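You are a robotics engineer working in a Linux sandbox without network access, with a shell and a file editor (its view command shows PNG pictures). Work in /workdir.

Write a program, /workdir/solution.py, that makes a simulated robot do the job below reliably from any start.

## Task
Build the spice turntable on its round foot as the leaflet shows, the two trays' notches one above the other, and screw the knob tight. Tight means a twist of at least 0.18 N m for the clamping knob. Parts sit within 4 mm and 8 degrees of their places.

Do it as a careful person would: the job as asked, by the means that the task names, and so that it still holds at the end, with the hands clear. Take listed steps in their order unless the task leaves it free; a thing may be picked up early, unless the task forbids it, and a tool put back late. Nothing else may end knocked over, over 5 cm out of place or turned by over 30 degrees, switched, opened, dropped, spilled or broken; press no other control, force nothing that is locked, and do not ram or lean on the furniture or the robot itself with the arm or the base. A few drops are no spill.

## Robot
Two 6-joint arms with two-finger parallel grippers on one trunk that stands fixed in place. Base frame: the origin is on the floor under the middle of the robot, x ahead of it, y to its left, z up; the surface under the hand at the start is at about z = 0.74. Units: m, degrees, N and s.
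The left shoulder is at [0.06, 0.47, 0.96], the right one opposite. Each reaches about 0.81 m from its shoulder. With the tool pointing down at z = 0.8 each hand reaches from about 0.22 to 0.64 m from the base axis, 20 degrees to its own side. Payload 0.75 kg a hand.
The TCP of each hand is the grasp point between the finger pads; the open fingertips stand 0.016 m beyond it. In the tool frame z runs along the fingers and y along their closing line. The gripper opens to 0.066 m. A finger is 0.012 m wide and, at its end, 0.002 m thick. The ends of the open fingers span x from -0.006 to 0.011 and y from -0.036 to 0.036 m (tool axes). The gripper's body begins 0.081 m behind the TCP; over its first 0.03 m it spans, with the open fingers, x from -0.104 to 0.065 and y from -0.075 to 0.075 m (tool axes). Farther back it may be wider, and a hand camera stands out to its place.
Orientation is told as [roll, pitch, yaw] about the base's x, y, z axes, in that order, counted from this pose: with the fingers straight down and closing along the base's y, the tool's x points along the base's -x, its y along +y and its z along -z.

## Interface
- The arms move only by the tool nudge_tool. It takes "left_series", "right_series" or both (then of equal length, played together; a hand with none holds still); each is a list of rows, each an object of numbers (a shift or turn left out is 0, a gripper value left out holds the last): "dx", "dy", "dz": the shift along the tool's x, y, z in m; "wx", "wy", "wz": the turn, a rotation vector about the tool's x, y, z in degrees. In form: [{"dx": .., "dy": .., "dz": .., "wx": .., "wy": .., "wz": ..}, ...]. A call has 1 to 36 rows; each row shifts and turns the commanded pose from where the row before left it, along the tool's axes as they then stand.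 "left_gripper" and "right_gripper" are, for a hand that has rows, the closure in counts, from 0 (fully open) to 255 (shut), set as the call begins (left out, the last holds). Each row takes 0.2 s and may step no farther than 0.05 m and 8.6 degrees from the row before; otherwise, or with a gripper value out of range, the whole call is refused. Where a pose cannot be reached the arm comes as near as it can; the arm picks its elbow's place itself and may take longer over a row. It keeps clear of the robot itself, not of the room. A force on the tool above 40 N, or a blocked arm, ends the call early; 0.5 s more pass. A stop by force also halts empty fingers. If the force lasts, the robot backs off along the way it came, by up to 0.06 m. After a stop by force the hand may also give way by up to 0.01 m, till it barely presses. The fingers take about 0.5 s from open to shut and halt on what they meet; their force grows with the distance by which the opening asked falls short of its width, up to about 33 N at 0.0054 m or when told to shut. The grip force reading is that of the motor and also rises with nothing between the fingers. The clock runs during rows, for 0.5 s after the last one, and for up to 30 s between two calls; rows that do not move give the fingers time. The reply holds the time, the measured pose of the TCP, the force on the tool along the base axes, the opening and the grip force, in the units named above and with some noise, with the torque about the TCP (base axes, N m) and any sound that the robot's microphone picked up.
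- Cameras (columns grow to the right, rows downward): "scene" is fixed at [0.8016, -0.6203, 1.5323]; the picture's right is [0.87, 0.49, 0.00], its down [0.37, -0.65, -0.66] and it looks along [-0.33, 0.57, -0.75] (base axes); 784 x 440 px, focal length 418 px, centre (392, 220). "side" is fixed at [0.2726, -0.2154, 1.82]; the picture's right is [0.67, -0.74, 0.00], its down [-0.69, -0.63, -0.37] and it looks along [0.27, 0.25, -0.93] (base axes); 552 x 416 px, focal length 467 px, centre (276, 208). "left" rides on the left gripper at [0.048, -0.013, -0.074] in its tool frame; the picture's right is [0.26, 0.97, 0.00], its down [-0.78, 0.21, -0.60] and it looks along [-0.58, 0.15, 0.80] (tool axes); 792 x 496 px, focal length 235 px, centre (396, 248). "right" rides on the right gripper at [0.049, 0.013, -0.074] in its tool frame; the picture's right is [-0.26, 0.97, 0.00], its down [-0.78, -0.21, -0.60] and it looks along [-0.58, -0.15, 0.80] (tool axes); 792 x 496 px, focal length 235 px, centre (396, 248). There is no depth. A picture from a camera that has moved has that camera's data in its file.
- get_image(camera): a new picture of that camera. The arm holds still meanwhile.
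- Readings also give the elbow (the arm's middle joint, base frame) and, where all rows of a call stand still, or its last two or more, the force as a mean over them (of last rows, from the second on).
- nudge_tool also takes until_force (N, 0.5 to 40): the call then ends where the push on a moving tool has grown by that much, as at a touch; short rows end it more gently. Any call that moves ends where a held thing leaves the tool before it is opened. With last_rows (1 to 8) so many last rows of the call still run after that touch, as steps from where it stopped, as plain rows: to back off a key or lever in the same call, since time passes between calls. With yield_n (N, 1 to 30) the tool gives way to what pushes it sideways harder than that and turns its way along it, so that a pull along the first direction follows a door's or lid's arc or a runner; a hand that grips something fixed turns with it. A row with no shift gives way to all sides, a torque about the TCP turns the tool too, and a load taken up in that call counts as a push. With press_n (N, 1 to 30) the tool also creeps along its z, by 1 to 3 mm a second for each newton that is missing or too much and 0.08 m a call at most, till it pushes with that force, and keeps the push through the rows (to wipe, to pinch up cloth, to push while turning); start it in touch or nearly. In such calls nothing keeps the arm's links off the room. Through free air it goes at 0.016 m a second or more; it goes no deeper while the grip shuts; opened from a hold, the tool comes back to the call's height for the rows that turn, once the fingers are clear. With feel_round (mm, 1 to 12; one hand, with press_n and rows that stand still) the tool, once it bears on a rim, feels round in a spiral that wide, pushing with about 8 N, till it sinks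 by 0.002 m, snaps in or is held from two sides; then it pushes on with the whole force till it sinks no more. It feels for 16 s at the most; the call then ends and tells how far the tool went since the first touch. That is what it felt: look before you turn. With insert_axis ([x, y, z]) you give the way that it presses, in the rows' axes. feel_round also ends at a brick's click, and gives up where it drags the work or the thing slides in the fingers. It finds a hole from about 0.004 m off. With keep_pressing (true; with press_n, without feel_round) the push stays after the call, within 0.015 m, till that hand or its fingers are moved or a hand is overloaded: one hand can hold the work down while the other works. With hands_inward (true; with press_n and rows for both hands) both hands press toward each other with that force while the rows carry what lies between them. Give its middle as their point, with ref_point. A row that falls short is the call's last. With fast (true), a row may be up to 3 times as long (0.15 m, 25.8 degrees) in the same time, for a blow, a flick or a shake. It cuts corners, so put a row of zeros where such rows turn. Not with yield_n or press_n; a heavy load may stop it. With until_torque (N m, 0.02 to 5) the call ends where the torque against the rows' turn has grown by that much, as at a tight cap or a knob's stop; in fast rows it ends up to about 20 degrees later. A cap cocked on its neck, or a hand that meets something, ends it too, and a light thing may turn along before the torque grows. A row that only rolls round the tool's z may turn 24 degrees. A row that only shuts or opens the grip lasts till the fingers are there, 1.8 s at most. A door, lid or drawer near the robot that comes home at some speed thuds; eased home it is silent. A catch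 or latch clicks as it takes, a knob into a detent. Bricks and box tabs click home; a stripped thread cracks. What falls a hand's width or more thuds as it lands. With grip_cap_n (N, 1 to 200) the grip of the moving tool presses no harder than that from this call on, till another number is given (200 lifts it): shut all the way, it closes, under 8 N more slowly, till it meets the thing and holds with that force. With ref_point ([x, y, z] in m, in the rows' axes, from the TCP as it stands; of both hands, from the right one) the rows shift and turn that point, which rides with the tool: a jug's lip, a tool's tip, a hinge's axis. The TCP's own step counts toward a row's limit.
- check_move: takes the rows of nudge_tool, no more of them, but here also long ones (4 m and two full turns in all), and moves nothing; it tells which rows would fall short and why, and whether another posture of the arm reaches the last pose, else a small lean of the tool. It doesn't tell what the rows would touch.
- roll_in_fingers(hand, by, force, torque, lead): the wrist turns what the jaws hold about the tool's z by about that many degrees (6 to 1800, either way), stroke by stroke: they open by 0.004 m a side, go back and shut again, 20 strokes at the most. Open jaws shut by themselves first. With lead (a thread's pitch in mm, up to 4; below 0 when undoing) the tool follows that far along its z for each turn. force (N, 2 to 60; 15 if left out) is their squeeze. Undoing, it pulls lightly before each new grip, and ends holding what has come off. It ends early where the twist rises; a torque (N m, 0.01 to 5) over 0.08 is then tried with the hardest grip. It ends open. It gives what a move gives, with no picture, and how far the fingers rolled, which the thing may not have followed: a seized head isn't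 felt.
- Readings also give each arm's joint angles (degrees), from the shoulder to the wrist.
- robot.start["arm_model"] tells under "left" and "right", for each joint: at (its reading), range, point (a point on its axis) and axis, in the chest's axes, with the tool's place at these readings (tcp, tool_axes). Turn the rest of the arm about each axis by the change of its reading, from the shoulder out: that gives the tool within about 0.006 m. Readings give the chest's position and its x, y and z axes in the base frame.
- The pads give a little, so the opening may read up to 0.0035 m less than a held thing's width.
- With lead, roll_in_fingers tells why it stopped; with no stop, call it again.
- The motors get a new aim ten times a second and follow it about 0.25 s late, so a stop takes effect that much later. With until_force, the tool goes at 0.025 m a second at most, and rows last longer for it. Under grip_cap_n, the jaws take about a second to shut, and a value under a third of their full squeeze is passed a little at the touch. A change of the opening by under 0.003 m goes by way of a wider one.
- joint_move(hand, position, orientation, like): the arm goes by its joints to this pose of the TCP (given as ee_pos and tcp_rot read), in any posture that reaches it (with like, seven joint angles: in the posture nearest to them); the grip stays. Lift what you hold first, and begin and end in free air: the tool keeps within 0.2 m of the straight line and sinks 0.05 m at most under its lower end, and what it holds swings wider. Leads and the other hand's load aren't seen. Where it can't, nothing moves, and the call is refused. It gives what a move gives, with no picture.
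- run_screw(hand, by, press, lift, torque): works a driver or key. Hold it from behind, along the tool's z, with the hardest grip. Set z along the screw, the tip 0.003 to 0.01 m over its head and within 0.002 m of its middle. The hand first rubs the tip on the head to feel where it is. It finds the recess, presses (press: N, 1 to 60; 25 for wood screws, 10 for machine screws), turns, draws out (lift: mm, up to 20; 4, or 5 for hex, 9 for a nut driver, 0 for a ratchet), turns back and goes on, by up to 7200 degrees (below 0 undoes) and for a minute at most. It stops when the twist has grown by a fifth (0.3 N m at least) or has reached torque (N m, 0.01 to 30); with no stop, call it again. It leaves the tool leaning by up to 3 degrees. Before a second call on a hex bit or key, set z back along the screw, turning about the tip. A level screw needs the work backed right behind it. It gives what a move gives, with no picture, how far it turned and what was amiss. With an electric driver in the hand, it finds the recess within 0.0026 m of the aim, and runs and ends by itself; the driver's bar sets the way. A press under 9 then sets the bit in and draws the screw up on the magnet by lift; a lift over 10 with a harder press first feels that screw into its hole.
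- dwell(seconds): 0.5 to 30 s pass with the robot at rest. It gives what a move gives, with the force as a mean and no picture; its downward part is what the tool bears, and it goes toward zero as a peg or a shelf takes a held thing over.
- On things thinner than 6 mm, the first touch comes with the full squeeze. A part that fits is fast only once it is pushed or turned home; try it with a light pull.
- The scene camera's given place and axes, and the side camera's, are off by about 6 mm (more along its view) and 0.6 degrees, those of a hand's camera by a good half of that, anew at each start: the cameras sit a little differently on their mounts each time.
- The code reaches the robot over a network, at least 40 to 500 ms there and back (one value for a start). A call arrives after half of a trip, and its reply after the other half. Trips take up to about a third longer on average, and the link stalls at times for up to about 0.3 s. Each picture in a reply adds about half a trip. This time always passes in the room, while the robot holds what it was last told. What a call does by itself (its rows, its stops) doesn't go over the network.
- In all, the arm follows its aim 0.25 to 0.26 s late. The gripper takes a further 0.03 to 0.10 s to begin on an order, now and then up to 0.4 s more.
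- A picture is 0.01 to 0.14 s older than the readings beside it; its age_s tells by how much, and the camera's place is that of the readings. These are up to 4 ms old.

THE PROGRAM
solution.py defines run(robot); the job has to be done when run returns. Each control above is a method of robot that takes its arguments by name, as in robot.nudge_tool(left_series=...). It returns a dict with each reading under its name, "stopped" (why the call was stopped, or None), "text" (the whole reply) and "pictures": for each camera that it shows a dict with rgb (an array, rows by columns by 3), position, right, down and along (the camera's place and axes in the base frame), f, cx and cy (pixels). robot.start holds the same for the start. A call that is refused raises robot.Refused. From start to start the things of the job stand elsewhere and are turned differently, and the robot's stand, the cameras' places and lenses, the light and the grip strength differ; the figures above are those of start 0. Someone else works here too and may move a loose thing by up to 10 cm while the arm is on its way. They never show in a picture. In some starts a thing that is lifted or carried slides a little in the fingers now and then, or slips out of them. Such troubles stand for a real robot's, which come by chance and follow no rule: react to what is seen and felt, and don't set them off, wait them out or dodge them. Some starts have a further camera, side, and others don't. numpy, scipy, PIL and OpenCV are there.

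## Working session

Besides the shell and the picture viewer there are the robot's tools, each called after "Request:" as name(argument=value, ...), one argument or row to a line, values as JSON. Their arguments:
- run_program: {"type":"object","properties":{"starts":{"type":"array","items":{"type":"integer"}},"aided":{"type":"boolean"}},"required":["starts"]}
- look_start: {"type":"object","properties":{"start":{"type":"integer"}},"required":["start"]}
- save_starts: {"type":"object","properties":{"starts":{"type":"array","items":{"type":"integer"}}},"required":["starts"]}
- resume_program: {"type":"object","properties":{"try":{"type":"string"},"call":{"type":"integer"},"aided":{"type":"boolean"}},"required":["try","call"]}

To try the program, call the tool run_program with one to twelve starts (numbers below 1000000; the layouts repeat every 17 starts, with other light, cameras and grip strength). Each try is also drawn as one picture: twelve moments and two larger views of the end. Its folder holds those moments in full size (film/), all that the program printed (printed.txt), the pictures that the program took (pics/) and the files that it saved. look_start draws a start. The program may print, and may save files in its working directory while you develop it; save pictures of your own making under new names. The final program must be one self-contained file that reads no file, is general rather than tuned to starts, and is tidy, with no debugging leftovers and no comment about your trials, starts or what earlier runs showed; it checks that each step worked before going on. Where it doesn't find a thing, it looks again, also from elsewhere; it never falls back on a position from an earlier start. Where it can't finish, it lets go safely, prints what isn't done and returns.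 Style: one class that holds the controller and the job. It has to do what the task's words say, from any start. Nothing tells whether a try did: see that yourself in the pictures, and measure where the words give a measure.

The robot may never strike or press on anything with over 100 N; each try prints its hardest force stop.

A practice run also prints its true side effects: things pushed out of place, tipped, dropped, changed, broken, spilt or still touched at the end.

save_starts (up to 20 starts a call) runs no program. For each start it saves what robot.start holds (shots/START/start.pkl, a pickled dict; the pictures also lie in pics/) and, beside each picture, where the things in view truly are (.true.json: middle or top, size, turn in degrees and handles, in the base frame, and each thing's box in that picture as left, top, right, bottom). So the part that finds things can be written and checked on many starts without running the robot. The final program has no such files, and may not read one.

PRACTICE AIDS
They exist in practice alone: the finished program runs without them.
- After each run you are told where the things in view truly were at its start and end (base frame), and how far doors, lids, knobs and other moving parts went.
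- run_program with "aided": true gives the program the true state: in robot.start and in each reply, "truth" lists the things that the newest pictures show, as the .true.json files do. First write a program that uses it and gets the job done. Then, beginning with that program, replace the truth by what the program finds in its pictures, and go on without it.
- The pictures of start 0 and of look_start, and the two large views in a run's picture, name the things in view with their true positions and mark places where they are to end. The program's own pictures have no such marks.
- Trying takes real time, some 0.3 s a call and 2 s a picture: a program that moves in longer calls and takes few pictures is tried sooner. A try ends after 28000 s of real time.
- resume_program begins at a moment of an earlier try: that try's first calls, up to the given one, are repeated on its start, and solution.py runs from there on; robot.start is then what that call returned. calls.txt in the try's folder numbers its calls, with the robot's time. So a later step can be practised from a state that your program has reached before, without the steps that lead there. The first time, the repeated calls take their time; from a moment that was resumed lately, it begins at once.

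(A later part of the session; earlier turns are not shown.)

```bash
cd /workdir && cat src/45_look.py src/47_find.py; cat dev/harness.py
```

```text
    def find_mount(self, arm, view):
        """Finds how a hand's camera sits from the fingers in its picture."""
        camera, deviations = self.cameras[arm.name], doubt(2.4, 2.6, 0.3, 0.3)
        for need, ahead in product((0.62, 0.55, 0.5), (0, 4, -4, 8, -8, 12, -12, 16, -16)):
            self.fade(camera, 0, deviations)
            self.errors[camera.slot] = shift(ahead * MM * Z)
            self.aim_views([view])
            if self.fit(arm.fingers, [view], need) >= need:
                self.loosen(camera, doubt(0.3, 0.3, 0.2, 0.2))
                self.fit(arm.fingers, [view], need)
                return True
        self.fade(camera, 0, deviations)
        return False

    def follow(self, things, views, node, slacks):
        """Fits things that ride on a node, giving it ever more slack till they match well. Returns the match."""
        start, best, need = (self.errors, self.covariance), None, FAIR_MATCH
        for slack in slacks:
            self.errors, self.covariance = start[0].copy(), start[1].copy()
            self.aim_views(views)
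            self.loosen(node, slack)
            quality = self.fit(things, views, need)
            if best is None or quality >= need:
                best, need = (quality, self.errors, self.covariance), max(GOOD_MATCH, quality + 0.1)
            if quality >= SURE_MATCH:
                break
        quality, self.errors, self.covariance = best
        self.aim_views(views)
        return quality

    def look(self, name):
        """A view, corrected by the things that stand free in it. Counts which of them fail to show."""
        view = self.take_view(name)
        traces = self.trace([thing for thing in self.all_of(*INVENTORY) if thing.known and not thing.parent], [view])
        for trace in traces:
            trace.length = len(trace.local) * trace.gap
            trace.spread = np.sqrt(np.diag(self.covariance)[self.span(trace.thing)][:3].sum())
        for trace in sorted(traces, key=lambda trace: -trace.length / (trace.spread + 2 * MM)):
            thing, plain = trace.thing, trace.length > 170 + 3000 * trace.thing.shape.breadth
            quality = self.follow([thing], [view], thing, np.outer(range(1 + plain), TABLE_PLAY))
            thing.misses = (thing.misses + (quality < 0.3 and trace.length > 100)) * (quality < FAIR_MATCH)
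        return view

    def shows(self, things, views):
        return self.match(self.trace(things, views)) >= FAIR_MATCH

    def follow_load(self, arm, views):
        return self.follow([arm.held], views, arm.pinch, np.outer((1.5, 4, 8), GRIP_PLAY)) >= FAIR_MATCH

    def stack(self):
        """The parts that are in their places on the foot."""
        return [thing for thing in self.built(*PARTS) if thing.parent]

    def find_heading(self, pole, views):
        """Finds anew how the stack is turned on its bearing."""
        home = self.pose(pole.parent) @ POLE_SEAT @ turn(Z, yaw_of(inverse(self.pose(pole.parent)) @ self.pose(pole)))

        def rate(angle, need=np.inf):
            self.assume(pole, pole.parent, home @ turn(Z, angle * DEG), doubt(0.7, 0.5, 1.5, 6))
            return self.fit(self.stack(), views, need) - 0.03 * abs(np.sign(angle))

        rate(max(range(-45, 315 if self.built("tray") else 45, 15), key=rate), FAIR_MATCH)

    def watch(self, afresh=False):
        """Looks with both hands at the stack, at what lies loose on it and at the loads. Returns the views."""
        views = [self.look(arm.name) for arm in self.arms]
        for pole in self.built("pole"):
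            for thing in self.stack():
                if thing is not pole:
                    self.fade(thing, 0.8, SEAT_PLAY * (2.5 if thing.kind == "divider" else 1))
            if self.follow(self.stack(), views, pole, np.outer((1, 3), POLE_PLAY)) < GOOD_MATCH or afresh:
                self.find_heading(pole, views)
        for thing in self.things:
            if thing.known and not thing.built and thing.parent in self.things:
                self.follow([thing], views, thing, [SEAT_PLAY, doubt(2, 8, 5, 5), doubt(2, 30, 5, 10)])
        for arm in self.arms:
            if arm.held:
                self.follow_load(arm, views)
        return views

    def sees(self, arm, thing):
        """Tells whether a thing shows at or near its place, and corrects that place."""
        if not thing.parent:
            views = [self.look(arm.name)]
            return self.follow([thing], views, thing, np.outer((0.3, 1.5), TABLE_PLAY)) >= FAIR_MATCH
        if thing is arm.held and self.follow_load(arm, [self.look(arm.name)]):
            return True
        return self.shows(self.stack() if thing.built else [thing], self.watch())

    def forget(self, thing):
        self.assume(thing, None, self.pose(thing), np.zeros(6))
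        thing.known, thing.misses = False, 3
    # ------------------------------------------------------------ finding

    def keep(self, view):
        """Gives a view a copy of its camera's node, so that it stays good when the arm moves on."""
        node = self.add_node(None, view.pose, np.zeros(6))
        copy = np.linalg.solve(self.motion(node)[:, self.span(node)], self.motion(view.camera))
        self.covariance[self.span(node)] = copy @ self.covariance
        self.covariance[:, self.span(node)] = self.covariance @ copy.T
        view.camera, view.live = node, False
        return view

    def mask(self, view):
        """Notes where a view is not covered by the arms or the leaflet, and where no known edge lies."""
        free = np.ones(view.image.shape[:2], np.float32)
        for pixel, depth, radius in zip(*project(view, view.balls[:, :3]), view.balls[:, 3]):
            if depth > 0.03:
                cv2.circle(free, pixel.astype(int).tolist(), int(radius * view.focal / depth), 0, -1)
        known = [(thing.shape, self.pose(thing)) for thing in self.things if thing.known]
        for shape, pose in view.fingers + [item for item in known if item[0] is shape_of("leaflet")]:
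            corners, depths = project(view, carry(pose, shape.faces))
            for face in np.rint(corners[depths.min(1) > 4 * MM]).astype(np.int32):
                cv2.fillConvexPoly(free, face, 0)
        view.uncovered = cv2.erode(free, np.ones((7, 7)), borderValue=0)
        view.tints = tints(view)
        for shape, pose in known:
            pixels = project(view, carry(pose, outline(view, shape, pose, known, 2500).local))[0]
            free[tuple(np.rint(pixels).astype(int).T[::-1])] = 0
            if len(pixels) and shape.breadth < 0.045:
                cv2.fillConvexPoly(free, cv2.convexHull(np.int32(pixels)), 0)
        view.unexplained = view.uncovered * cv2.erode(free, np.ones((5, 5)))

    def ground_heights(self, kind, shelf):
        """For each cell of the ground, the height of the table, of a broader thing on it, or of a tray in the stack."""
        heights = np.full(GROUND.shape[:2], TABLE)
        for thing in self.things:
            floor = {"left board": 0.012, "right board": 0.012, "tray": 0.004, "foot": 0.0125}.get(thing.kind)
            broader = thing.shape.breadth > 1.55 * shape_of(kind).breadth
            if thing.known and floor and broader and (thing is shelf or not thing.parent):
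                pose = self.pose(thing)
                level = np.dstack([GROUND, np.full(heights.shape, pose[2, 3] + floor / 2)]).reshape(-1, 3)
                inside = distance(thing.shape, carry(inverse(upright(pose)), level)).reshape(heights.shape) < 0
                heights[inside] = np.maximum(heights[inside], pose[2, 3] + floor)
        return heights

    def candidates(self, kind, views, heights, chances, fallen):
        """The likeliest poses of a shape: many are drawn by chance, and the best ones bred on."""
        shape, random = shape_of(kind), self.random
        table = table_top(views) if kind in SMALL else np.ones_like(chances)
        chances = cv2.GaussianBlur(chances * table, (0, 0), shape.breadth / 3 / CELL).ravel() ** 4 + 1e-12
        count = 15000 if fallen else 8000
        places = GROUND.reshape(-1, 2)[random.choice(len(chances), count, p=chances / chances.sum())]
        tilts = random.choice([0, 15, 30, 45, 60, 75, 90, 90, 90, 120, 180] if shape.height < 0.1 else [87, 90], count) * fallen
        poses = (shift(np.c_[places, np.zeros(count)]) @ turn(Z, random.uniform(0, 7, count))
                 @ turn(X, tilts * DEG) @ shift(-shape.middle))
        blurs = np.geomspace(max(shape.breadth / 8, 3 * MM), 1.2 * MM, 6 + 2 * fallen)

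        def rated(poses, blur):
            poses = at_rest(shape, poses, heights)
            return poses, likeness(views, kind, poses, blur)[0] * value_at(table, carry(poses, shape.middle))

        poses, scores = rated(poses, blurs[0])
        for stage, blur in enumerate(blurs):
            best = poses[leaders(shape, poses, scores, blur * (stage + 1) / 2, max(40 >> stage, 6))]
            twists = random.normal(size=(len(best), 1200 // len(best), 6))
            twists *= doubt(blur / MM, 0, 1.5 * fallen * blur / shape.radius / DEG, blur / shape.breadth / DEG)
            twists[:, ::4] *= (0.2, 0.2, 0, 0.2, 0.2, 0)
            twists[:, ::4, 5] = random.integers(0, 24, twists[:, ::4].shape[:2]) * 15 * DEG
            twists[:, 0] = 0
            brood = shift(twists[..., :3]) @ best[:, None] @ shift(shape.middle) @ turn(twists[..., 3:]) @ shift(-shape.middle)
            poses, scores = rated(brood.reshape(-1, 4, 4), blur)
            winners = scores.reshape(len(best), -1).argmax(1) + np.arange(len(best)) * twists.shape[1]
            poses, scores = poses[winners], scores[winners]
        return poses[leaders(shape, poses, scores, 0.02, len(self.missing(kind)) + 1)]

    def try_out(self, thing, pose, deviations, views, need):
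        """Fits a missing thing near a pose in the views that show it best, and returns the match."""
        self.assume(thing, None, pose, deviations)
        traces = sorted(self.trace([thing], views), key=lambda trace: -len(trace.local) * trace.gap)
        quality = self.fit([thing], [trace.view for trace in traces[:4]], need, 1 + 8 * thing.shape.breadth)
        self.loosen(thing, np.minimum(deviations / 3, doubt(1, 1, 2, 0.05 / thing.shape.breadth)))
        thing.known = False
        thing.known = quality >= need and not self.overlaps(thing.shape, self.pose(thing))
        return quality

    def overlaps(self, shape, pose):
        points = carry(pose, shape.middle + 0.8 * (shape.points - shape.middle))
        return any(np.mean(distance(thing.shape, carry(inverse(self.pose(thing)), points)) < -MM) > 0.15
                   or norm(carry(self.pose(thing), thing.shape.middle) - carry(pose, shape.middle))
                   < (0.02 if shape is thing.shape else 0.008)
                   for thing in self.things if thing.known)

    def missing(self, *kinds):
        return [thing for thing in self.things if not thing.known and thing.kind in (kinds or INVENTORY)]

    def find(self, kinds, views, fallen=False, shelf=None):
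        """Finds what is missing of some kinds, the best matches first. Returns spots worth a closer look."""
        kinds, offers = [kind for kind in kinds if self.missing(kind)], []
        self.aim_views(views)
        for view in views if kinds else ():
            self.mask(view)
        for kind in kinds:
            heights = self.ground_heights(kind, shelf)
            if "board" in kind:
                chances = over_ground(wood, views, heights) * ((GROUND[..., 1] > 0) == ("left" in kind))
            else:
                chances = over_ground(lambda view: clutter(view, kind), views, heights)
            if shelf:
                chances *= heights > self.pose(shelf)[2, 3]
            poses = np.array([*self.candidates(kind, views, heights, chances, fallen), *self.last_poses(kind) * (not fallen)])
            for pose, colour in zip(poses, likeness(views, kind, poses, MM)[1]):
                steady = not fallen and (kind in FURNITURE or pose[2, 3] < value_at(heights, pose[:3, 3]) + MM)
                deviations = doubt(40, 12, 2, 10) if kind == "tray" else doubt(40, 0.5, 0.2, 10) if steady else doubt(40, 40, 8, 10)
                worth = self.try_out(self.missing(kind)[0], pose, deviations, views, np.inf)
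                worth -= max(0.45 - colour, 0) * (kind in TINTS)
                offers.append(Record(kind=kind, pose=pose, deviations=deviations, worth=worth, spot=carry(pose, shape_of(kind).middle)))
        offers.sort(key=lambda offer: -offer.worth)
        self.note_offers(offers, fallen)
        for offer in offers:
            sure = not fallen or min(norm(offer.spot - view.pose[:3, 3]) for view in views) < 0.2 + 2 * shape_of(offer.kind).radius
            if sure and offer.worth >= 0.53 and self.missing(offer.kind) and not self.overlaps(shape_of(offer.kind), offer.pose):
                self.try_out(self.missing(offer.kind)[0], offer.pose, offer.deviations, views, FAIR_MATCH)
        return list({offer.kind: offer.spot for offer in offers[::-1] if self.missing(offer.kind)}.values())

    def note_offers(self, offers, fallen):
        pass

    def find_in_racks(self, views):
        for board, x in product(self.all_of("left board", "right board"), (0.06, 0.115)):
            rack = self.pose(board) @ shift((-x if "left" in board.kind else x, -0.115, 0.012)) @ turn(Z, np.pi / 2)
            if self.missing("divider") and board.known and not self.overlaps(shape_of("divider"), rack):
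                self.try_out(self.missing("divider")[0], rack, doubt(8, 0.5, 1.5, 1), views, FAIR_MATCH)

    def all_of(self, *kinds):
        return [thing for thing in self.things if thing.kind in kinds]

    def last_poses(self, *kinds):
        """Where missing things were last seen, if they ever were."""
        return [self.pose(thing) for thing in self.missing(*kinds) if self.pose(thing)[2, 3] > 0]

    def register(self, view):
        """Corrects a view's pose by the large things in it, and tells whether that worked."""
        things = [thing for thing in self.all_of(*FURNITURE, *LARGE) if thing.known and thing.parent is None]
        return any(self.fit(things, [view], GOOD_MATCH) >= GOOD_MATCH for _ in range(4))

    def study(self, wanted, views):
        """Finds wanted things in views, the large ones first. Returns spots worth a closer look."""
        for kinds in (LARGE, FURNITURE, LARGE):
            for view in views:
                view.good = view.good or self.register(view)
            for thing in wanted:
                thing.known &= thing.kind not in kinds
            good = [view for view in views if view.good]
            spots = self.find(kinds, good)
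        if all(self.cameras[view.name].arm is None for view in good):
            return spots
        self.find_in_racks(good)
        spots += self.find(SMALL, good) + self.find(SMALL + ["tray"], good, fallen=True)
        return spots + [spot for tray in self.built("tray") for spot in self.find(SMALL, good, fallen=True, shelf=tray)]

    def lookouts(self, spots):
        """Arms and postures for a close look at each of the spots, high enough for what is missing."""
        floor = TABLE + 0.06 + max(thing.shape.height for thing in self.missing(*PARTS) or self.all_of("tube"))
        for spot, arm in product(spots, self.arms):
            ahead = spot - arm.shoulder[:3, 3]
            away, lean, aside = np.array(list(product((0.11, 0.16, 0.22, 0.3), (10, -10, 30, 50), (-30, 0, 30)))).T
            tools = (shift(spot) @ turn(Z, np.arctan2(ahead[1], ahead[0]) + aside * DEG) @ turn(Y, -lean * DEG)
                     @ POINTING_DOWN @ shift(np.outer(away, (0.2, 0, -1))))
            postures = self.solve(arm, tools)
            costs = strain(postures) + away / 0.05 + np.abs(lean) / 40
            costs[(self.clearance(arm, postures) < 0.025) | (tools[:, 2, 3] < floor)] = np.inf
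            for side in (-30, 30) if spot[1] * arm.side >= 0 else ():
                if np.isfinite(costs.min()):
                    yield arm, postures[np.argmin(costs + np.abs(aside - side) / 20)]

    def tour(self):
        """Arms and postures for looking over the whole table from above."""
        for arm, (x, y, lean) in product(self.arms, ((0.48, 0.12, 20), (0.31, 0.12, 0), (0.55, 0.37, 15), (0.34, 0.4, 0))):
            yield arm, self.overhead(arm, x, y, lean)

    def overhead(self, arm, x=0.34, y=0.4, lean=0):
        heading = turn(Z, (y - 0.47) * arm.side)
        return self.solve(arm, shift((x, y * arm.side, 1.045)) @ heading @ turn(Y, -lean * DEG) @ POINTING_DOWN)

    def gather(self, lookouts):
        """New views from those of the lookouts that have a clear way, and from the fixed cameras."""
        views = []
        for arm, posture in lookouts:
            if self.clearance(arm, posture[None])[0] > 0.02 and self.route(arm, posture) is not None:
                self.travel(arm, posture)
                self.open_wide(arm)
                views.append(self.keep(self.take_view(arm.name)))
        return views + [self.keep(self.take_view(name)) for name, camera in self.cameras.items() if not camera.arm]

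    def search(self):
        """Looks for all that is missing: where it was last, over the whole table, and closely at likely spots."""
        wanted, views, count = self.missing(), [], len(self.nodes)
        spots = [np.r_[pose[:2, 3], TABLE] for pose in self.last_poses(*PARTS)]
        for thing in wanted:
            thing.misses = 0
        try:
            for attempt in range(7):
                if self.missing(*PARTS):
                    views += self.gather(self.tour() if attempt in (1, 4) else self.lookouts(spots[:4]))
                    spots = self.study(wanted, views)
        finally:
            self.drop_nodes(count)
from kit import *
import traceback
U=doubt(1,1,1,1)
START=int(os.getcwd().split('start')[-1]) if 'start' in os.getcwd() else 0
class Counter:
    def __init__(s,r): s.r=r; s.start=r.start; s.Refused=r.Refused; s.n=0; s.t=0; s.f=open('calls.pkl','wb'); s.truth=r.start.get('truth'); pickle.dump(r.start,open('start.pkl','wb'))
    def __getattr__(s,k):
        def f(**a):
            if os.path.exists('/workdir/STOP') or os.path.exists('STOP') or s.n>=s.most: raise SystemError('stopped')
            s.n+=1; r=getattr(s.r,k)(**a); s.t=r.get('t',s.t); s.truth=r.get('truth') or s.truth
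            pickle.dump((s.n,k,a,{**r,'pictures':{c:{**p,'rgb':None} for c,p in (r.get('pictures') or {}).items()}}),s.f); s.f.flush()
            if k!='get_image':
                ex=[l for l in r['text'].split('\n') if not l.startswith(('left_','right_','t:','chest','stop','head pan')) and 'joints allow' not in l]
                if ex or r['stopped']: print('   !!',s.n,k,r['stopped'],ex)
            return r
        return f
    most=2000
def err(T,kind,pose):
    ts=[t for t in T or [] if kind_of(t)==kind]
    if not ts: return ''
    c=carry(pose,shape_of(kind).middle); t=min(ts,key=lambda t:norm(c-t['centre']))
    return f"e{norm(c-t['centre'])*1e3:.0f}"+(f"t{t['tilt']}" if t['tilt'] else '')
class Dev(TurntableBuilder):
    loud=False; skip=0; until=None; most_troubles=12
    def say(s,*a): print(f'[{s.robot.n} {s.robot.t:.0f}s]',*a); sys.stdout.flush()
    watching=False
    def draw(s,v): cv2.imwrite(f'o{v.n:04d}.jpg',picture(s,v))
    def look(s,name):
        s.qs=[]; v=super().look(name); v.n=s.robot.n; s.say('look',name,len(s.qs),' '.join(f'{k[:4]}{int(q*100)}' for k,q in s.qs if q<.45)); s.qs=None
        s.pending=getattr(s,'pending',[])+[v]; return v
    def flush(s):
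        for v in getattr(s,'pending',[]): s.aim_views([v]); s.draw(v)
        s.pending=[]
    def send(s,*a,**k): s.flush(); return super().send(*a,**k)
    def follow(s,things,views,node,slacks):
        p0=s.pose(node); q=super().follow(things,views,node,slacks)
        if getattr(s,'qs',None) is not None: s.qs.append((things[0].kind,q))
        else: s.say('  fit','stack' if len(things)>1 else things[0].kind,int(q*100),[int(100*s.match(s.trace(things,[v]))) for v in views] if len(things)==1 else '',np.round(to_twist(s.errors[node.slot] if node not in s.things else inverse(p0)@s.pose(node))/U,1))
        return q
    def find_heading(s,p,views):
        y=yaw_of(s.pose(p)); super().find_heading(p,views); s.say('  heading',round(wrap(yaw_of(s.pose(p))-y)/DEG,1),int(100*s.match(s.trace(s.stack(),views))))
    def line_up(s,arm,anchor,place,within):
        super().line_up(arm,anchor,place,within); T=s.robot.truth
        if T:
            def off(th):
                c=carry(s.pose(th),th.shape.middle); ts=[t for t in T if kind_of(t)==th.kind]
                if not ts: return np.full(4,np.nan)
                t=min(ts,key=lambda t:norm(c-t['centre'])); return np.r_[(c-t['centre'])*1e3,wrap(yaw_of(s.pose(th))/DEG-t['yaw'],90)]
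            s.say('# lined',arm.held.kind,'vision error',np.round(off(arm.held)-off(anchor),1))
    def drive(s,arm,path,free=True):
        want=s.tool_at(arm,path[-1]); p0=s.pose(arm.hand); super().drive(arm,path,free); M=s.pose(arm.hand)
        s.say('move' if free else 'push',arm.name[0],len(path),'by',np.round((want-p0)[:3,3]*1e3,1),'err',np.round((M-want)[:3,3]*1e3,1),round(norm(to_twist(inverse(want)@M)[3:])/DEG,1),'F',arm.force,'w',round(arm.width*1e3,1))
    def close_on(s,p,spare=False):
        s.say('# take',p.thing.kind,p.arm.name,f'cost {getattr(p,"cost",-1):.1f} lean',round(float(np.arctan2(-p.grasp[2,0],abs(p.grasp[2,2]))/DEG)),'drop',getattr(p,'drop',''),s.pose(p.thing)[:3,3]); super().close_on(p,spare)
    def put_aside(s,p): s.say('# aside',p.thing.kind); return super().put_aside(p)
    def nudge(s,p): s.say('## nudge',p.thing.kind,p.arm.name,(s.pose(p.thing)@p.ends)[:,:3,3].ravel()); return super().nudge(p)
    chance={}; drop_now=False; drops=0
    def bring_over(s,arm,*a):
        s.dice=getattr(s,'dice',None) or np.random.default_rng(START)
        s.drop_now=s.dice.random()<s.chance.get(arm.held.kind,s.chance.get('*',0))*(.3 if arm.held.dropped else 1)
        try: super().bring_over(arm,*a)
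        finally: s.drop_now=False
    def play(s,arm,poses):
        if s.drop_now and arm.held:
            s.drop_now=False; k=max(int(len(poses)*s.dice.uniform(.15,1)),1); super().play(arm,poses[:k])
            s.say('## TEST DROP',arm.held.kind,s.pose(arm.held)[:3,3]); s.grip(arm,arm.width+.012); s.grip(arm,0); poses=poses[k-1:k]
        super().play(arm,poses)
    def lift(s,arm):
        r=super().lift(arm); s.say('# lifted',arm.held.kind,r,err(s.robot.truth,arm.held.kind,s.pose(arm.held)),'T',round(tilt_of(s.pose(arm.held))/DEG)); return r
    def spin(s,p,a): s.say('# spin',round(a/DEG)); super().spin(p,a)
    def study(s,w,views):
        r=super().study(w,views)
        s.say('## study',''.join(str(int(v.good)) for v in views),' '.join(f"{t.kind[:4]}:{err(s.robot.truth,t.kind,s.pose(t))+('T%d'%(tilt_of(s.pose(t))/DEG) if tilt_of(s.pose(t))>.04 else '') if t.known else 'MISSING'}" for t in w)); return r
    def note_offers(s,offers,fallen):
        for kind in dict.fromkeys(o.kind for o in offers):
            if kind in SMALL: s.say('offer',kind[:5],' | '.join(f"{'F'+str(round(tilt_of(o.pose)/DEG)) if fallen else ''} {o.spot[:2]} {err(s.robot.truth,kind,o.pose)} q{o.worth:.2f}" for o in offers if o.kind==kind))
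    def true(s,*kinds):
        if not s.robot.truth: return ''
        f=[t for t in s.robot.truth if kind_of(t)=='foot']; s.foot0=np.r_[f[0]['centre'][:2],0] if f else getattr(s,'foot0',0)
        return ' '.join(f"{kind_of(t)[:4]}{np.round((t['centre']-s.foot0)*1e3)}y{t['yaw']}t{t['tilt']}" for t in s.robot.truth if kind_of(t) in kinds and norm((t['centre']-s.foot0)[:2])<.1)
    def sits(s,step,anchor):
        r=super().sits(step,anchor)
        if r: s.say('## seat',step.name,s.true(step.kind))
        return r
    def hand_over(s,t): s.say('## hand over',t.give.thing.kind,round(t.cost,1)); return super().hand_over(t)
    def note_stroke(s,a,idle,tw): s.say('# stroke',idle,np.array(tw[1:]),'w',round(a.width*1e3,1),s.true('knob','pole'))
    def note_lean(s,l): s.say('## lean',l*1e3,s.true('knob','pole'))
    def note_trouble(s,e):
        s.flush(); s.say('### TROUBLE',e,[f.name for f in traceback.extract_tb(e.__traceback__)][1:]); s.most_troubles-=1
        if s.most_troubles<0: raise SystemError('too many troubles')
    def persist(s,action):
        return True if s.skip else super().persist(action)
    def note_done(s,name):
        if s.skip: s.skip-=1; return
        s.flush(); s.ndone=getattr(s,'ndone',0)+1; s.say('=== done',name,'cpu',round(time.process_time()))
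        pickle.dump({k:v for k,v in s.__dict__.items() if k not in('robot','skip','most_troubles','until')},open(f'ck{s.robot.n}.pkl','wb'))
        if name==s.until: raise SystemError('until')
def main(robot,resume=None,cls=Dev,job=None,**more):
    out=sys.stdout; sys.stdout=open('out.txt','w'); t=time.time(); os.system('cp /workdir/dev/core.py core_used.txt')
    try:
        if resume:
            b=cls.__new__(cls); b.__dict__.update(pickle.load(open(resume,'rb'))); b.robot=Counter(robot); b.skip=b.ndone
        else: b=cls(Counter(robot))
        b.__dict__.update(more); job(b) if job else b.run()
    except Exception: print('### CRASH'); traceback.print_exc(file=sys.stdout,limit=-4)
    print('=== real',round(time.time()-t),'cpu',round(time.process_time())); sys.stdout.flush(); sys.stdout=out
```

```bash
cd /workdir && cat l g m; ./l 035_start39 100 175 | cut -c1-230
```

```text
#!/bin/bash
# ./l RUN from to : log lines of calls from..to
d=$(ls -d /workdir/runs/*${1} | tail -1); awk -v a=$2 -v b=$3 '{n=substr($1,2)+0} /^ +!!/{n=$2} n>=a && n<=b' $d/out.txt | sed 's/  */ /g; s/\[ /[/g; s/ \]/]/g; s/\. / /g; s/\.\]/]/g; s/ [0-9]*s\]/]/' | cut -c1-${W:-170}
#!/bin/bash
# ./g RUN [pattern] : main lines of all tries of a run
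for d in /workdir/runs/${1}*; do echo "--- $(basename $d)"; grep -E "${2:-##|!!|Not done|=== real|Error}" $d/out.txt | sed 's/  */ /g; s/\[ /[/g; s/ \]/]/g; s/\. / /g; s/\.\]/]/g' | cut -c1-${W:-200}; done
#!/usr/bin/env python3
# ./m run n1 n2 ... : montage of overlays -> v/m.jpg
import sys,glob,cv2,os; sys.path.insert(0,'/workdir/dev'); from mont import mont
d=sorted(glob.glob(f'/workdir/runs/{sys.argv[1]}*'))[-1]; W=int(os.environ.get('W',700))
mont([cv2.resize(cv2.imread(f'{d}/o{int(n):04d}.jpg'),(W,W*5//8),interpolation=cv2.INTER_AREA) for n in sys.argv[2:]],'/workdir/v/m.jpg',min(2,len(sys.argv)-2))
[100] push l 4 by [-4.5 8.2 -13.1] err [4.4 -7.8 12.7] 2.2 F [0.7 -3.3 9.2] w 43.3
[101] push l 2 by [-1.6 2.9 -5.4] err [1.8 -3 5.5] 0.9 F [1.4 -1.6 -0.1] w 43.3
[102] look left 7 
[103] look right 11 
[103] fit bearing 81 [92, 53] [-0.1 0 0.1 0.6 0.7 2.7]
[105] move l 3 by [2 6.1 34.4] err [-0.2 0.8 -0] 0.5 F [0.2 0.2 -1.7] w 66.0
[106] look left 8 
[107] look right 13 
[107] fit bearing 78 [87, 46] [0.8 -0.5 -0.7 0.2 -0.2 0.9]
[107] ## seat bearing bear[1 0 788]y102.0t0
[107] === done bearing cpu 70
[107] # take pole right cost 0.2 lean 35 drop 0.0 [0.56 -0.09 0.75]
[108] move l 12 by [-2.3 225.7 121.5] err [-2.3 -2.9 -1] 0.3 F [2.1 -1.7 0.2] w 66.0
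[110] move r 12 by [234.3 88.5 -5.7] err [-0.8 -0.7 1.8] 0.6 F [-3.2 -2.3 -0.9] w 45.0
[111] look right 11 
[111] fit pole 82 [81] [-0.4 -0.2 -0 0 0.1 -2]
[112] move r 4 by [12.6 11 -39.9] err [-0.3 -1.2 0.9] 0.3 F [-3.8 -2 -1.4] w 45.0
[113] look right 11 
[113] fit pole 80 [80] [-0.2 -0.5 0 -0.1 0 -0.1]
[115] move r 3 by [11.6 12.7 -26.5] err [-0.6 0.3 1.2] 0.3 F [-3.7 -2.8 0.5] w 37.9
[116] move r 1 by [0.6 -0.3 -1.2] err [0.3 -0.2 -1] 0.4 F [2 0.7 1.6] w 37.9
[118] move r 4 by [-0 0 30] err [-1.3 -1.4 -3.9] 0.6 F [0.1 -0.2 -3.8] w 15.6
[119] look right 10 
[119] fit pole 85 [85] [-0.3 -0.7 0.3 2.1 0.4 3.3]
[119] # lifted pole True e5 T 1
[120] move r 16 by [-265.8 95 59.6] err [2.4 -1.9 -1.1] 0.8 F [2.5 2.3 -1.4] w 15.6
[121] look left 13 divi41
[122] look right 8 
[122] fit pole 84 [84, 83] [0.5 0 -0 -0.7 -0.4 -1.2]
[123] move r 4 by [3.2 12.1 -35.3] err [1.1 0.2 1.7] 0.3 F [0.8 0.6 -0.3] w 15.6
[124] look left 13 divi42
[125] look right 8 
[125] fit pole 81 [78, 80] [-1.5 -0.9 1.4 0.3 1.7 1.4]
[126] move r 1 by [-0.6 -3.3 -1.9] err [0.6 0.7 0.6] 0.4 F [1 1.2 -0.3] w 15.6
[127] move r 1 by [-0.6 -0.7 -0.6] err [-1.4 0.1 -0.4] 0.2 F [0.7 1.8 -1] w 15.6
[128] move r 1 by [1.4 -0.1 0.4] err [-0.7 -0.2 -0.6] 0.1 F [-1.4 -1.2 -2.4] w 15.6
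[128] # lined pole vision error [-0.6 2.1 0.1 -17.9]
[129] push r 17 by [7.6 13.8 -14.6] err [-0.3 -3.4 -3] 0.8 F [-2.4 -2.5 -0.6] w 15.6
[129] ### TROUBLE the pole has not gone in ['install', 'insert', 'ease_in', 'check_depth']
[130] push r 1 by [0 -0 0] err [0.2 0.3 0] 0.1 F [0 0.6 -1.5] w 15.6
[131] push l 1 by [-0 -0 0] err [0.7 -0.7 0.7] 0.3 F [0.3 -1.2 0.6] w 66.0
[132] move r 4 by [-0 0 30] err [-0.5 -0 -1.9] 0.5 F [0.7 0.8 -4.3] w 15.6
[133] look right 8 
[133] fit pole 79 [80] [-1.1 -0.8 2.3 1.5 -1.3 0.5]
[133] # lifted pole True e7t3 T 2
[134] ## TEST DROP pole [0.31 0.02 0.82]
[137] move r 5 by [-10.9 -19.4 27.4] err [8.4 12.2 -13.2] 3.4 F [1.5 0.8 0.3] w 10.9
[138] look left 13 divi41 tray40 coll42
[139] look right 8 
[139] fit pole 28 [10, 12] [-1.1 -0.8 2.3 1.5 -1.3 0.5]
[139] ### TROUBLE the pole is not seen over the stack ['install', 'insert', 'ease_in', 'bring_over', 'bring_over', 'line_up', 'line_up']
[140] push r 1 by [0 0 0] err [-4.1 -7.8 7.5] 1.6 F [2.9 3.3 -2.1] w 10.9
[141] push l 1 by [0 -0 -0] err [-0.1 -1.9 1] 0.6 F [1.4 -1.5 1.1] w 66.0
[142] move r 4 by [-0 0 30] err [-6.5 -9.3 10.2] 2.1 F [-0.4 -0.1 -4.8] w 10.9
[143] look right 8 
[143] fit pole 20 [14] [-1.1 -0.8 2.3 1.5 -1.3 0.5]
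[144] look left 13 
[145] look right 8 
[145] fit pole 15 [11, 14] [-1.1 -0.8 2.3 1.5 -1.3 0.5]
[145] # lifted pole False e36t14 T 8
[145] # aside pole
[147] move r 40 by [38.6 -484.6 -85.5] err [-2.4 2.9 4.4] 1.5 F [2.7 1.3 -1.8] w 10.9
[148] look right 0 
[148] fit pole 28 [14] [-1.1 -0.8 2.3 1.5 -1.3 0.5]
[149] look left 13 divi43 tray42
[150] look right 0 
[150] fit pole 0 [47, 15] [-1.1 -0.8 2.3 1.5 -1.3 0.5]
[151] move r 4 by [12.4 -3.8 -41.4] err [3.7 -3.9 17.5] 1.8 F [-5.5 1.2 34.4] w 11.2
 !! 152 nudge_tool stopped in row 2 (right hand): the force on the tool passed its limit at 49 N (the readings are from after the stop); the commanded pose is now the mea
[152] ### TROUBLE the right arm's move was cut short: stopped in row 2 (right hand): the force on the tool passed its limit at 49 N (the readings are from after the stop)
[153] push r 1 by [-0 0 0] err [-0.1 0.8 0.3] 0.4 F [3.2 0.4 -2.2] w 10.6
[154] push l 1 by [0 0 0] err [-0.1 -1.8 1.1] 0.6 F [1.2 -1.5 1.5] w 66.0
[155] move r 4 by [-0 -0 30] err [-3.6 -1 -0.1] 0.2 F [-0.8 -0.6 -3.6] w 10.6
[156] look right 0 
[156] fit pole 0 [9] [-1.1 -0.8 2.3 1.5 -1.3 0.5]
[157] look left 12 divi43
[158] look right 0 
[158] fit pole 0 [31, 9] [-1.1 -0.8 2.3 1.5 -1.3 0.5]
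[158] # lifted pole False e33t4 T 2
[158] # aside pole
[159] move r 4 by [-9.7 5.9 -11.1] err [0.4 0.7 0.6] 0.7 F [2.1 0.8 -1.2] w 10.6
[160] look right 0 
[160] fit pole 10 [6] [-1.1 -0.8 2.3 1.5 -1.3 0.5]
[161] look left 12 
[162] look right 0 
[162] fit pole 20 [39, 6] [-1.1 -0.8 2.3 1.5 -1.3 0.5]
[163] move r 4 by [9.5 -1.7 -37.6] err [1.4 -3.7 16.6] 1.7 F [-7 -1 32.7] w 10.9
 !! 164 nudge_tool stopped in row 2 (right hand): the force on the tool passed its limit at 48 N (the readings are from after the stop); the commanded pose is now the mea
[164] ### TROUBLE the right arm's move was cut short: stopped in row 2 (right hand): the force on the tool passed its limit at 48 N (the readings are from after the stop)
[165] push r 1 by [-0 0 0] err [-1.1 0.4 1] 0.4 F [2.1 0.9 -2.7] w 10.0
[166] push l 1 by [0 -0 0] err [0.4 -1.9 1] 0.6 F [1.1 -1.3 1.3] w 66.0
[167] move r 16 by [-1.6 -6.7 145.4] err [-4.4 1.7 0.9] 0.4 F [0.4 0.8 -4.4] w 10.0
 !! 168 nudge_tool None ['heard: thud']
[170] move r 13 by [3.3 -9 -2] err [-1 0.6 0.7] 0.6 F [-2.4 -0.3 -1.3] w 65.8
[173] offer pole [0.56 -0.35] e249t93 q0.21 | [0.3 -0.41] e137t93 q0.13 | [0.35 -0.51] e138t93 q-0.24
[173] offer pole F91 [0.38 -0.45] e7t93 q0.69
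[173] ## study 1111 pole:e6t93T92
[173] # take pole right cost 1.1 lean 45 drop 0.0 [0.28 -0.39 0.76]
[175] move r 15 by [62.7 27.5 -232.3] err [2.9 2.4 4] 0.5 F [-3.7 1.9 1] w 44.9
```

```bash
cd /workdir && W=260 ./g 035_start39 '##|!!|Not done|offer divi|# spin|# take divi' | sed -n 18,200p
```

```text
[280 475s] ## TEST DROP divider [0.24 -0.01 0.9]
[287 480s] ### TROUBLE the first divider is not seen in its place ['install']
[295 489s] offer divid [0.61 -0.39] e184 q0.39 | [0.57 -0.39] e148 q-0.06 | [0.43 -0.28] e61 q-0.21
[295 489s] offer divid F14 [0.51 -0.38] e87 q0.51 | F31 [0.76 -0.19] e365 q0.47
[295 489s] offer divid F92 [0.26 -0.02] e10t90 q0.68 | F70 [0.25 0.01] e38t90 q0.43
[295 489s] ## study 1111 divi:e7t90T89
[295 489s] # spin 160
[312 527s] # take divider right cost 1.2 lean -25 drop 0.0 [0.27 -0.04 0.84]
[317 542s] ### TROUBLE the divider is not where it was ['install', 'prepare', 'put_aside', 'put_aside', 'pick', 'take_hold', 'close_on', 'close_on']
[327 558s] offer divid [0.76 -0.19] e362 q0.48 | [0.61 -0.39] e190 q0.35 | [0.43 -0.28] e62 q-0.29
[327 558s] offer divid F25 [0.77 -0.18] e371 q0.55 | F18 [0.62 -0.38] e194 q0.37
[327 558s] offer divid F95 [0.37 0.05] e8t89 q0.42 | F46 [0.36 0.03] e23t89 q0.13
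[327 558s] ## study 1111 divi:MISSING
[345 593s] offer divid [0.21 -0.46] e251 q0.32 | [0.21 -0.43] e236 q0.28 | [0.43 -0.28] e62 q-0.31
[345 593s] offer divid F31 [0.77 -0.19] e373 q0.57 | F55 [0.21 -0.42] e233 q0.42
[345 593s] offer divid F87 [0.36 0.05] e7t89 q0.47 | F44 [0.36 0.02] e24t89 q0.10
[345 593s] ## study 11111111111111 divi:MISSING
[359 633s] offer divid [0.79 0.27] e399 q0.31 | [0.77 -0.18] e373 q0.24 | [0.43 -0.28] e62 q-0.29
[359 633s] offer divid F11 [0.58 -0.38] e161 q0.26 | F154 [0.76 -0.18] e367 q0.25
[359 633s] offer divid F94 [0.36 0.05] e7t89 q0.49
[359 633s] ## study 1111111111111111111111 divi:MISSING
[373 679s] offer divid [0.77 -0.18] e373 q0.20 | [0.61 -0.39] e189 q0.09 | [0.43 -0.28] e62 q-0.29
[373 679s] offer divid F12 [0.62 -0.38] e193 q0.32 | F29 [0.77 -0.19] e370 q0.32
[373 679s] offer divid F93 [0.36 0.05] e7t89 q0.50
[373 679s] ## study 111111111111111111111111111111 divi:MISSING
[391 734s] offer divid [0.77 -0.18] e373 q0.22 | [0.61 -0.39] e189 q0.08 | [0.43 -0.28] e62 q-0.27
[391 734s] offer divid F25 [0.77 -0.18] e371 q0.39 | F15 [0.78 0.27] e392 q0.29
[391 734s] offer divid F92 [0.36 0.05] e7t89 q0.47
[391 734s] ## study 1111111111111111111111111111111111111111 divi:MISSING
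[405 786s] offer divid [0.79 0.27] e398 q0.16 | [0.77 -0.18] e376 q0.12 | [0.43 -0.28] e62 q-0.26
[405 786s] offer divid F155 [0.77 -0.18] e371 q0.42 | F165 [0.59 -0.38] e169 q0.34
[405 786s] offer divid F94 [0.36 0.05] e7t89 q0.47
[405 786s] ## study 111111111111111111111111111111111111111101111111 divi:MISSING
[419 844s] offer divid [0.77 -0.18] e373 q0.17 | [0.61 -0.39] e189 q0.04 | [0.43 -0.28] e62 q-0.30
[419 844s] offer divid F24 [0.77 -0.18] e371 q0.41 | F51 [0.21 -0.44] e243 q0.12
[419 844s] offer divid F91 [0.36 0.05] e7t89 q0.47
[419 844s] ## study 11111111111111111111111111111111111111110111111111111111 divi:MISSING
[425 882s] offer divid [0.76 -0.19] e469t89 q0.38 | [0.62 0.63] e253 q0.14 | [0.43 -0.28] e340t89 q-0.19
[425 882s] offer divid F66 [0.77 -0.2] e482t89 q0.44 | F108 [0.74 0.64] e361 q0.37
[425 882s] offer divid F89 [0.36 0.05] e7t89 q0.50 | F36 [0.36 0.08] e36t89 q0.13
[425 882s] ## study 1111 divi:MISSING
[443 918s] offer divid [0.77 -0.18] e378 q0.36 | [0.61 -0.38] e181 q0.28 | [0.43 -0.28] e62 q-0.21
[443 918s] offer divid F23 [0.77 -0.18] e371 q0.41 | F60 [0.21 -0.48] e260 q0.31
[443 918s] offer divid F88 [0.36 0.05] e8t89 q0.54
[443 918s] ## study 11111111111111 divi:e8t89T91
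[443 918s] # spin 160
[461 966s] # take divider left cost 1.9 lean 35 drop 0.0 [0.35 0.04 0.84]
[464 979s] ### TROUBLE the divider is not where it was ['install', 'pick', 'take_hold', 'close_on', 'close_on']
[474 997s] offer divid [0.61 -0.39] e189 q0.36 | [0.76 -0.19] e362 q0.35 | [0.43 -0.28] e62 q-0.17
[474 997s] offer divid F29 [0.77 -0.19] e369 q0.46 | F27 [0.57 -0.38] e149 q0.26
[474 997s] offer divid F89 [0.25 0.02] e5t90 q0.46
[474 997s] ## study 1111 divi:MISSING
[492 1032s] offer divid [0.77 -0.18] e378 q0.32 | [0.61 -0.39] e189 q0.27 | [0.43 -0.28] e62 q-0.24
[492 1032s] offer divid F24 [0.77 -0.18] e371 q0.40 | F20 [0.62 -0.38] e196 q0.17
[492 1032s] offer divid F91 [0.25 0.02] e6t90 q0.56 | F23 [0.24 -0] e31t90 q-0.03
[492 1032s] ## study 11111111111111 divi:e6t90T89
[492 1032s] # spin -160
[511 1077s] # take divider right cost 5.0 lean -30 drop 0.0 [0.26 0.04 0.84]
[516 1091s] ### TROUBLE the divider is not where it was ['install', 'prepare', 'put_aside', 'put_aside', 'pick', 'take_hold', 'close_on', 'close_on']
[524 1099s] offer divid [0.76 -0.19] e362 q0.46 | [0.25 -0.12] e213t89 q0.31 | [0.43 -0.28] e62 q-0.08
[524 1099s] offer divid F32 [0.77 -0.19] e370 q0.60 | F43 [0.28 -0.19] e206 q0.30
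[524 1099s] offer divid F89 [0.36 0.06] e9t89 q0.45 | F33 [0.35 0.08] e37t89 q0.01
[524 1099s] ## study 1111 divi:MISSING
[543 1139s] offer divid [0.21 -0.4] e229 q0.37 | [0.77 -0.18] e371 q0.31 | [0.43 -0.28] e62 q-0.24
[543 1139s] offer divid F44 [0.21 -0.47] e257 q0.40 | F150 [0.76 -0.18] e368 q0.37
[543 1139s] offer divid F101 [0.36 0.05] e7t89 q0.42
[543 1139s] ## study 11111111111111 divi:MISSING
[557 1174s] offer divid [0.77 -0.18] e378 q0.36 | [0.61 -0.39] e190 q-0.06 | [0.43 -0.28] e62 q-0.26
[557 1174s] offer divid F32 [0.77 -0.18] e374 q0.49 | F15 [0.59 -0.38] e165 q0.37
[557 1174s] offer divid F92 [0.36 0.05] e7t89 q0.44
[557 1174s] ## study 1111111111111111111111 divi:MISSING
[571 1221s] offer divid [0.79 0.27] e398 q0.21 | [0.77 -0.18] e376 q0.14 | [0.43 -0.28] e62 q-0.22
[571 1221s] offer divid F59 [0.77 -0.19] e367 q0.24 | F29 [0.77 -0.18] e373 q0.22
[571 1221s] offer divid F92 [0.36 0.05] e7t89 q0.43
[571 1221s] ## study 111111111111111111111111111111 divi:MISSING
[589 1274s] offer divid [0.77 -0.18] e379 q0.20 | [0.79 0.27] e398 q0.19 | [0.43 -0.28] e62 q-0.27
[589 1274s] offer divid F164 [0.62 -0.38] e197 q0.31 | F31 [0.77 -0.18] e375 q0.28
[589 1274s] offer divid F92 [0.36 0.05] e7t89 q0.44
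[589 1274s] ## study 1111111111111111111111111111111111111111 divi:MISSING
[603 1330s] offer divid [0.77 -0.18] e376 q0.24 | [0.79 0.27] e402 q0.21 | [0.43 -0.28] e62 q-0.19
[603 1330s] offer divid F21 [0.79 0.27] e399 q0.46 | F31 [0.77 -0.18] e374 q0.35
[603 1330s] offer divid F92 [0.36 0.05] e7t89 q0.46 | F30 [0.35 0.08] e35t89 q0.18
[603 1330s] ## study 111111111111111111111111111111111111111111111111 divi:MISSING
[617 1387s] offer divid [0.79 0.27] e402 q0.20 | [0.77 -0.18] e377 q0.12 | [0.43 -0.28] e62 q-0.21
[617 1387s] offer divid F152 [0.77 -0.18] e371 q0.44 | F16 [0.79 0.27] e400 q0.30
[617 1387s] offer divid F94 [0.36 0.05] e7t89 q0.46 | F30 [0.36 0.08] e31t89 q-0.23
[617 1387s] ## study 11111111111111111111111111111111111111111111111111111111 divi:MISSING
[623 1426s] offer divid [0.64 -0.39] e215 q0.63 | [0.61 -0.39] e190 q0.58 | [0.43 -0.28] e62 q-0.14
[623 1426s] ## study 1111 divi:e208
[623 1426s] # take divider right cost 4.0 lean 0 drop 0.0 [0.63 -0.37 0.74]
 !! 637 nudge_tool None ['right hand out of reach, approached as far as the arm can: row 1 (row 1: joint 2 at its end (1 is at the shoulder); short by 0.011 m and 1.0 degrees)']
[637 1449s] ### TROUBLE the right arm's move was cut short: out of reach ['install', 'prepare', 'put_aside', 'put_aside', 'pick', 'take_hold', 'close_on', 'close_on', 'settle', 'glide', 'drive', 'drive', 'play', 'play', 'send', 'send']
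[641 1453s] ### TROUBLE there is no way to take the first divider ['install', 'prepare']
[645 1460s] ### TROUBLE there is no way to take the first divider ['install', 'prepare']
Not done: first divider, second divider, tube, upper support, upper tray, third divider, fourth divider, collar, turning the notch to a hand, knob, tightening the knob, straightening the pole
```

```bash
cd /workdir && ./l 035_start39 278 320 | cut -c1-150; ls runs/035_start39/o03* runs/035_start39/o04* runs/035_start39/o028*
```

```text
[278] move r 4 by [-0 0 30] err [-0.2 -0.2 -0.6] 0.4 F [-0.3 0 -2.3] w 4.0
[279] look right 4 
[279] fit divider 85 [86] [-1.9 0.9 0.8 -0.1 -0.5 -0.3]
[279] # lifted divider True e6 T 1
[280] ## TEST DROP divider [0.24 -0.01 0.9]
[285] move r 3 by [-16.1 -6.2 30.4] err [-0.7 -2.6 1.2] 0.5 F [0.7 2.9 -1.1] w 22.9
[286] look left 8 
[287] look right 11 leaf38 foot20
[287] fit stack 73 [-0.1 -0.2 -0 -0.2 0.1 0]
[287] fit divider 37 [15, 28] [0 0 0 0 0 0]
[287] ### TROUBLE the first divider is not seen in its place ['install']
[288] push l 1 by [0 0 -0] err [-0 0.1 0] 0.0 F [0.1 0.5 -0.7] w 65.5
[289] push r 1 by [0 -0 0] err [-0.2 -1.7 -1.3] 0.3 F [0.3 3 0.1] w 22.9
[290] move l 8 by [-33.5 -107.1 -50.7] err [0.9 2.7 0.1] 0.4 F [-0.4 2.3 -0.3] w 65.5
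[292] move l 9 by [-77 -12.4 -0.1] err [1.5 1.5 -0.6] 0.5 F [1.4 -1.6 -0.9] w 65.5
[295] offer divid [0.61 -0.39] e184 q0.39 | [0.57 -0.39] e148 q-0.06 | [0.43 -0.28] e61 q-0.21
[295] offer divid F14 [0.51 -0.38] e87 q0.51 | F31 [0.76 -0.19] e365 q0.47
[295] offer divid F92 [0.26 -0.02] e10t90 q0.68 | F70 [0.25 0.01] e38t90 q0.43
[295] ## study 1111 divi:e7t90T89
[295] # spin 160
[295] # take pole left cost 0.6 lean 20 drop [0.31 0.03 0.76]
[296] move r 17 by [83 -178 2.4] err [-1.5 -0.3 -3.1] 0.3 F [2.3 1.2 0.1] w 22.9
[299] move l 20 by [118.8 -101.4 93.8] err [1.2 -1.7 3] 0.4 F [-2.7 3.2 -0.8] w 44.5
[300] look left 7 divi0
[301] look right 10 divi38
[301] fit stack 76 [-0.1 -0.1 -0.1 -0 0.1 -0.3]
[302] move l 4 by [0.8 -7.9 -42.7] err [0.6 0.2 1.5] 0.3 F [0.9 0.2 1.7] w 44.5
[303] look left 7 divi0
[304] look right 10 divi34
[304] fit stack 75 [-0 -0.1 -0.1 -0.1 0 0.5]
[306] move l 3 by [-8.8 -3.3 -28.6] err [0.2 -0.4 1.6] 0.3 F [2.6 -2.8 0.6] w 37.6
[308] push l 27 by [0.4 2.2 0] err [0.1 -0.2 0] 0.3 F [-0.5 3.1 -0.6] w 15.6
[310] move l 3 by [-12.1 -0.1 32.9] err [-0.9 0.4 -1.6] 0.2 F [-0.1 -0.6 -0.8] w 38.5
[311] look left 10 divi11
[312] look right 10 divi24
[312] fit stack 73 [0.1 0.4 0.3 0.2 -0 -0.3]
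[312] # aside divider
[312] # take divider right cost 1.2 lean -25 drop 0.0 [0.27 -0.04 0.84]
[313] move l 22 by [14 230 -6.1] err [-2 -2.1 -2.4] 0.3 F [2.4 -1.9 0.4] w 38.5
[316] move r 21 by [-37 124.1 -88.6] err [1.4 1.2 0.5] 0.1 F [1 0.1 1.9] w 44.7
[317] look right 5 divi33 knob39
[317] fit divider 34 [12] [0 0 0 0 0 0]
[317] ### TROUBLE the divider is not where it was ['install', 'prepare', 'put_aside', 'put_aside', 'pick', 'take_hold', 'close_on', 'close_on']
[318] push l 1 by [0 -0 0] err [1.4 -0.4 0.1] 0.4 F [2.1 -0.6 1] w 65.5
[319] push r 1 by [0 0 0] err [0.3 -0 -2] 0.5 F [0.7 0.2 -1.7] w 44.7
runs/035_start39/o0286.jpg
runs/035_start39/o0287.jpg
runs/035_start39/o0300.jpg
runs/035_start39/o0301.jpg
runs/035_start39/o0303.jpg
runs/035_start39/o0304.jpg
runs/035_start39/o0311.jpg
runs/035_start39/o0312.jpg
runs/035_start39/o0317.jpg
runs/035_start39/o0447.jpg
runs/035_start39/o0448.jpg
runs/035_start39/o0451.jpg
runs/035_start39/o0452.jpg
runs/035_start39/o0460.jpg
runs/035_start39/o0461.jpg
runs/035_start39/o0464.jpg
runs/035_start39/o0496.jpg
runs/035_start39/o0497.jpg
runs/035_start39/o0499.jpg
```

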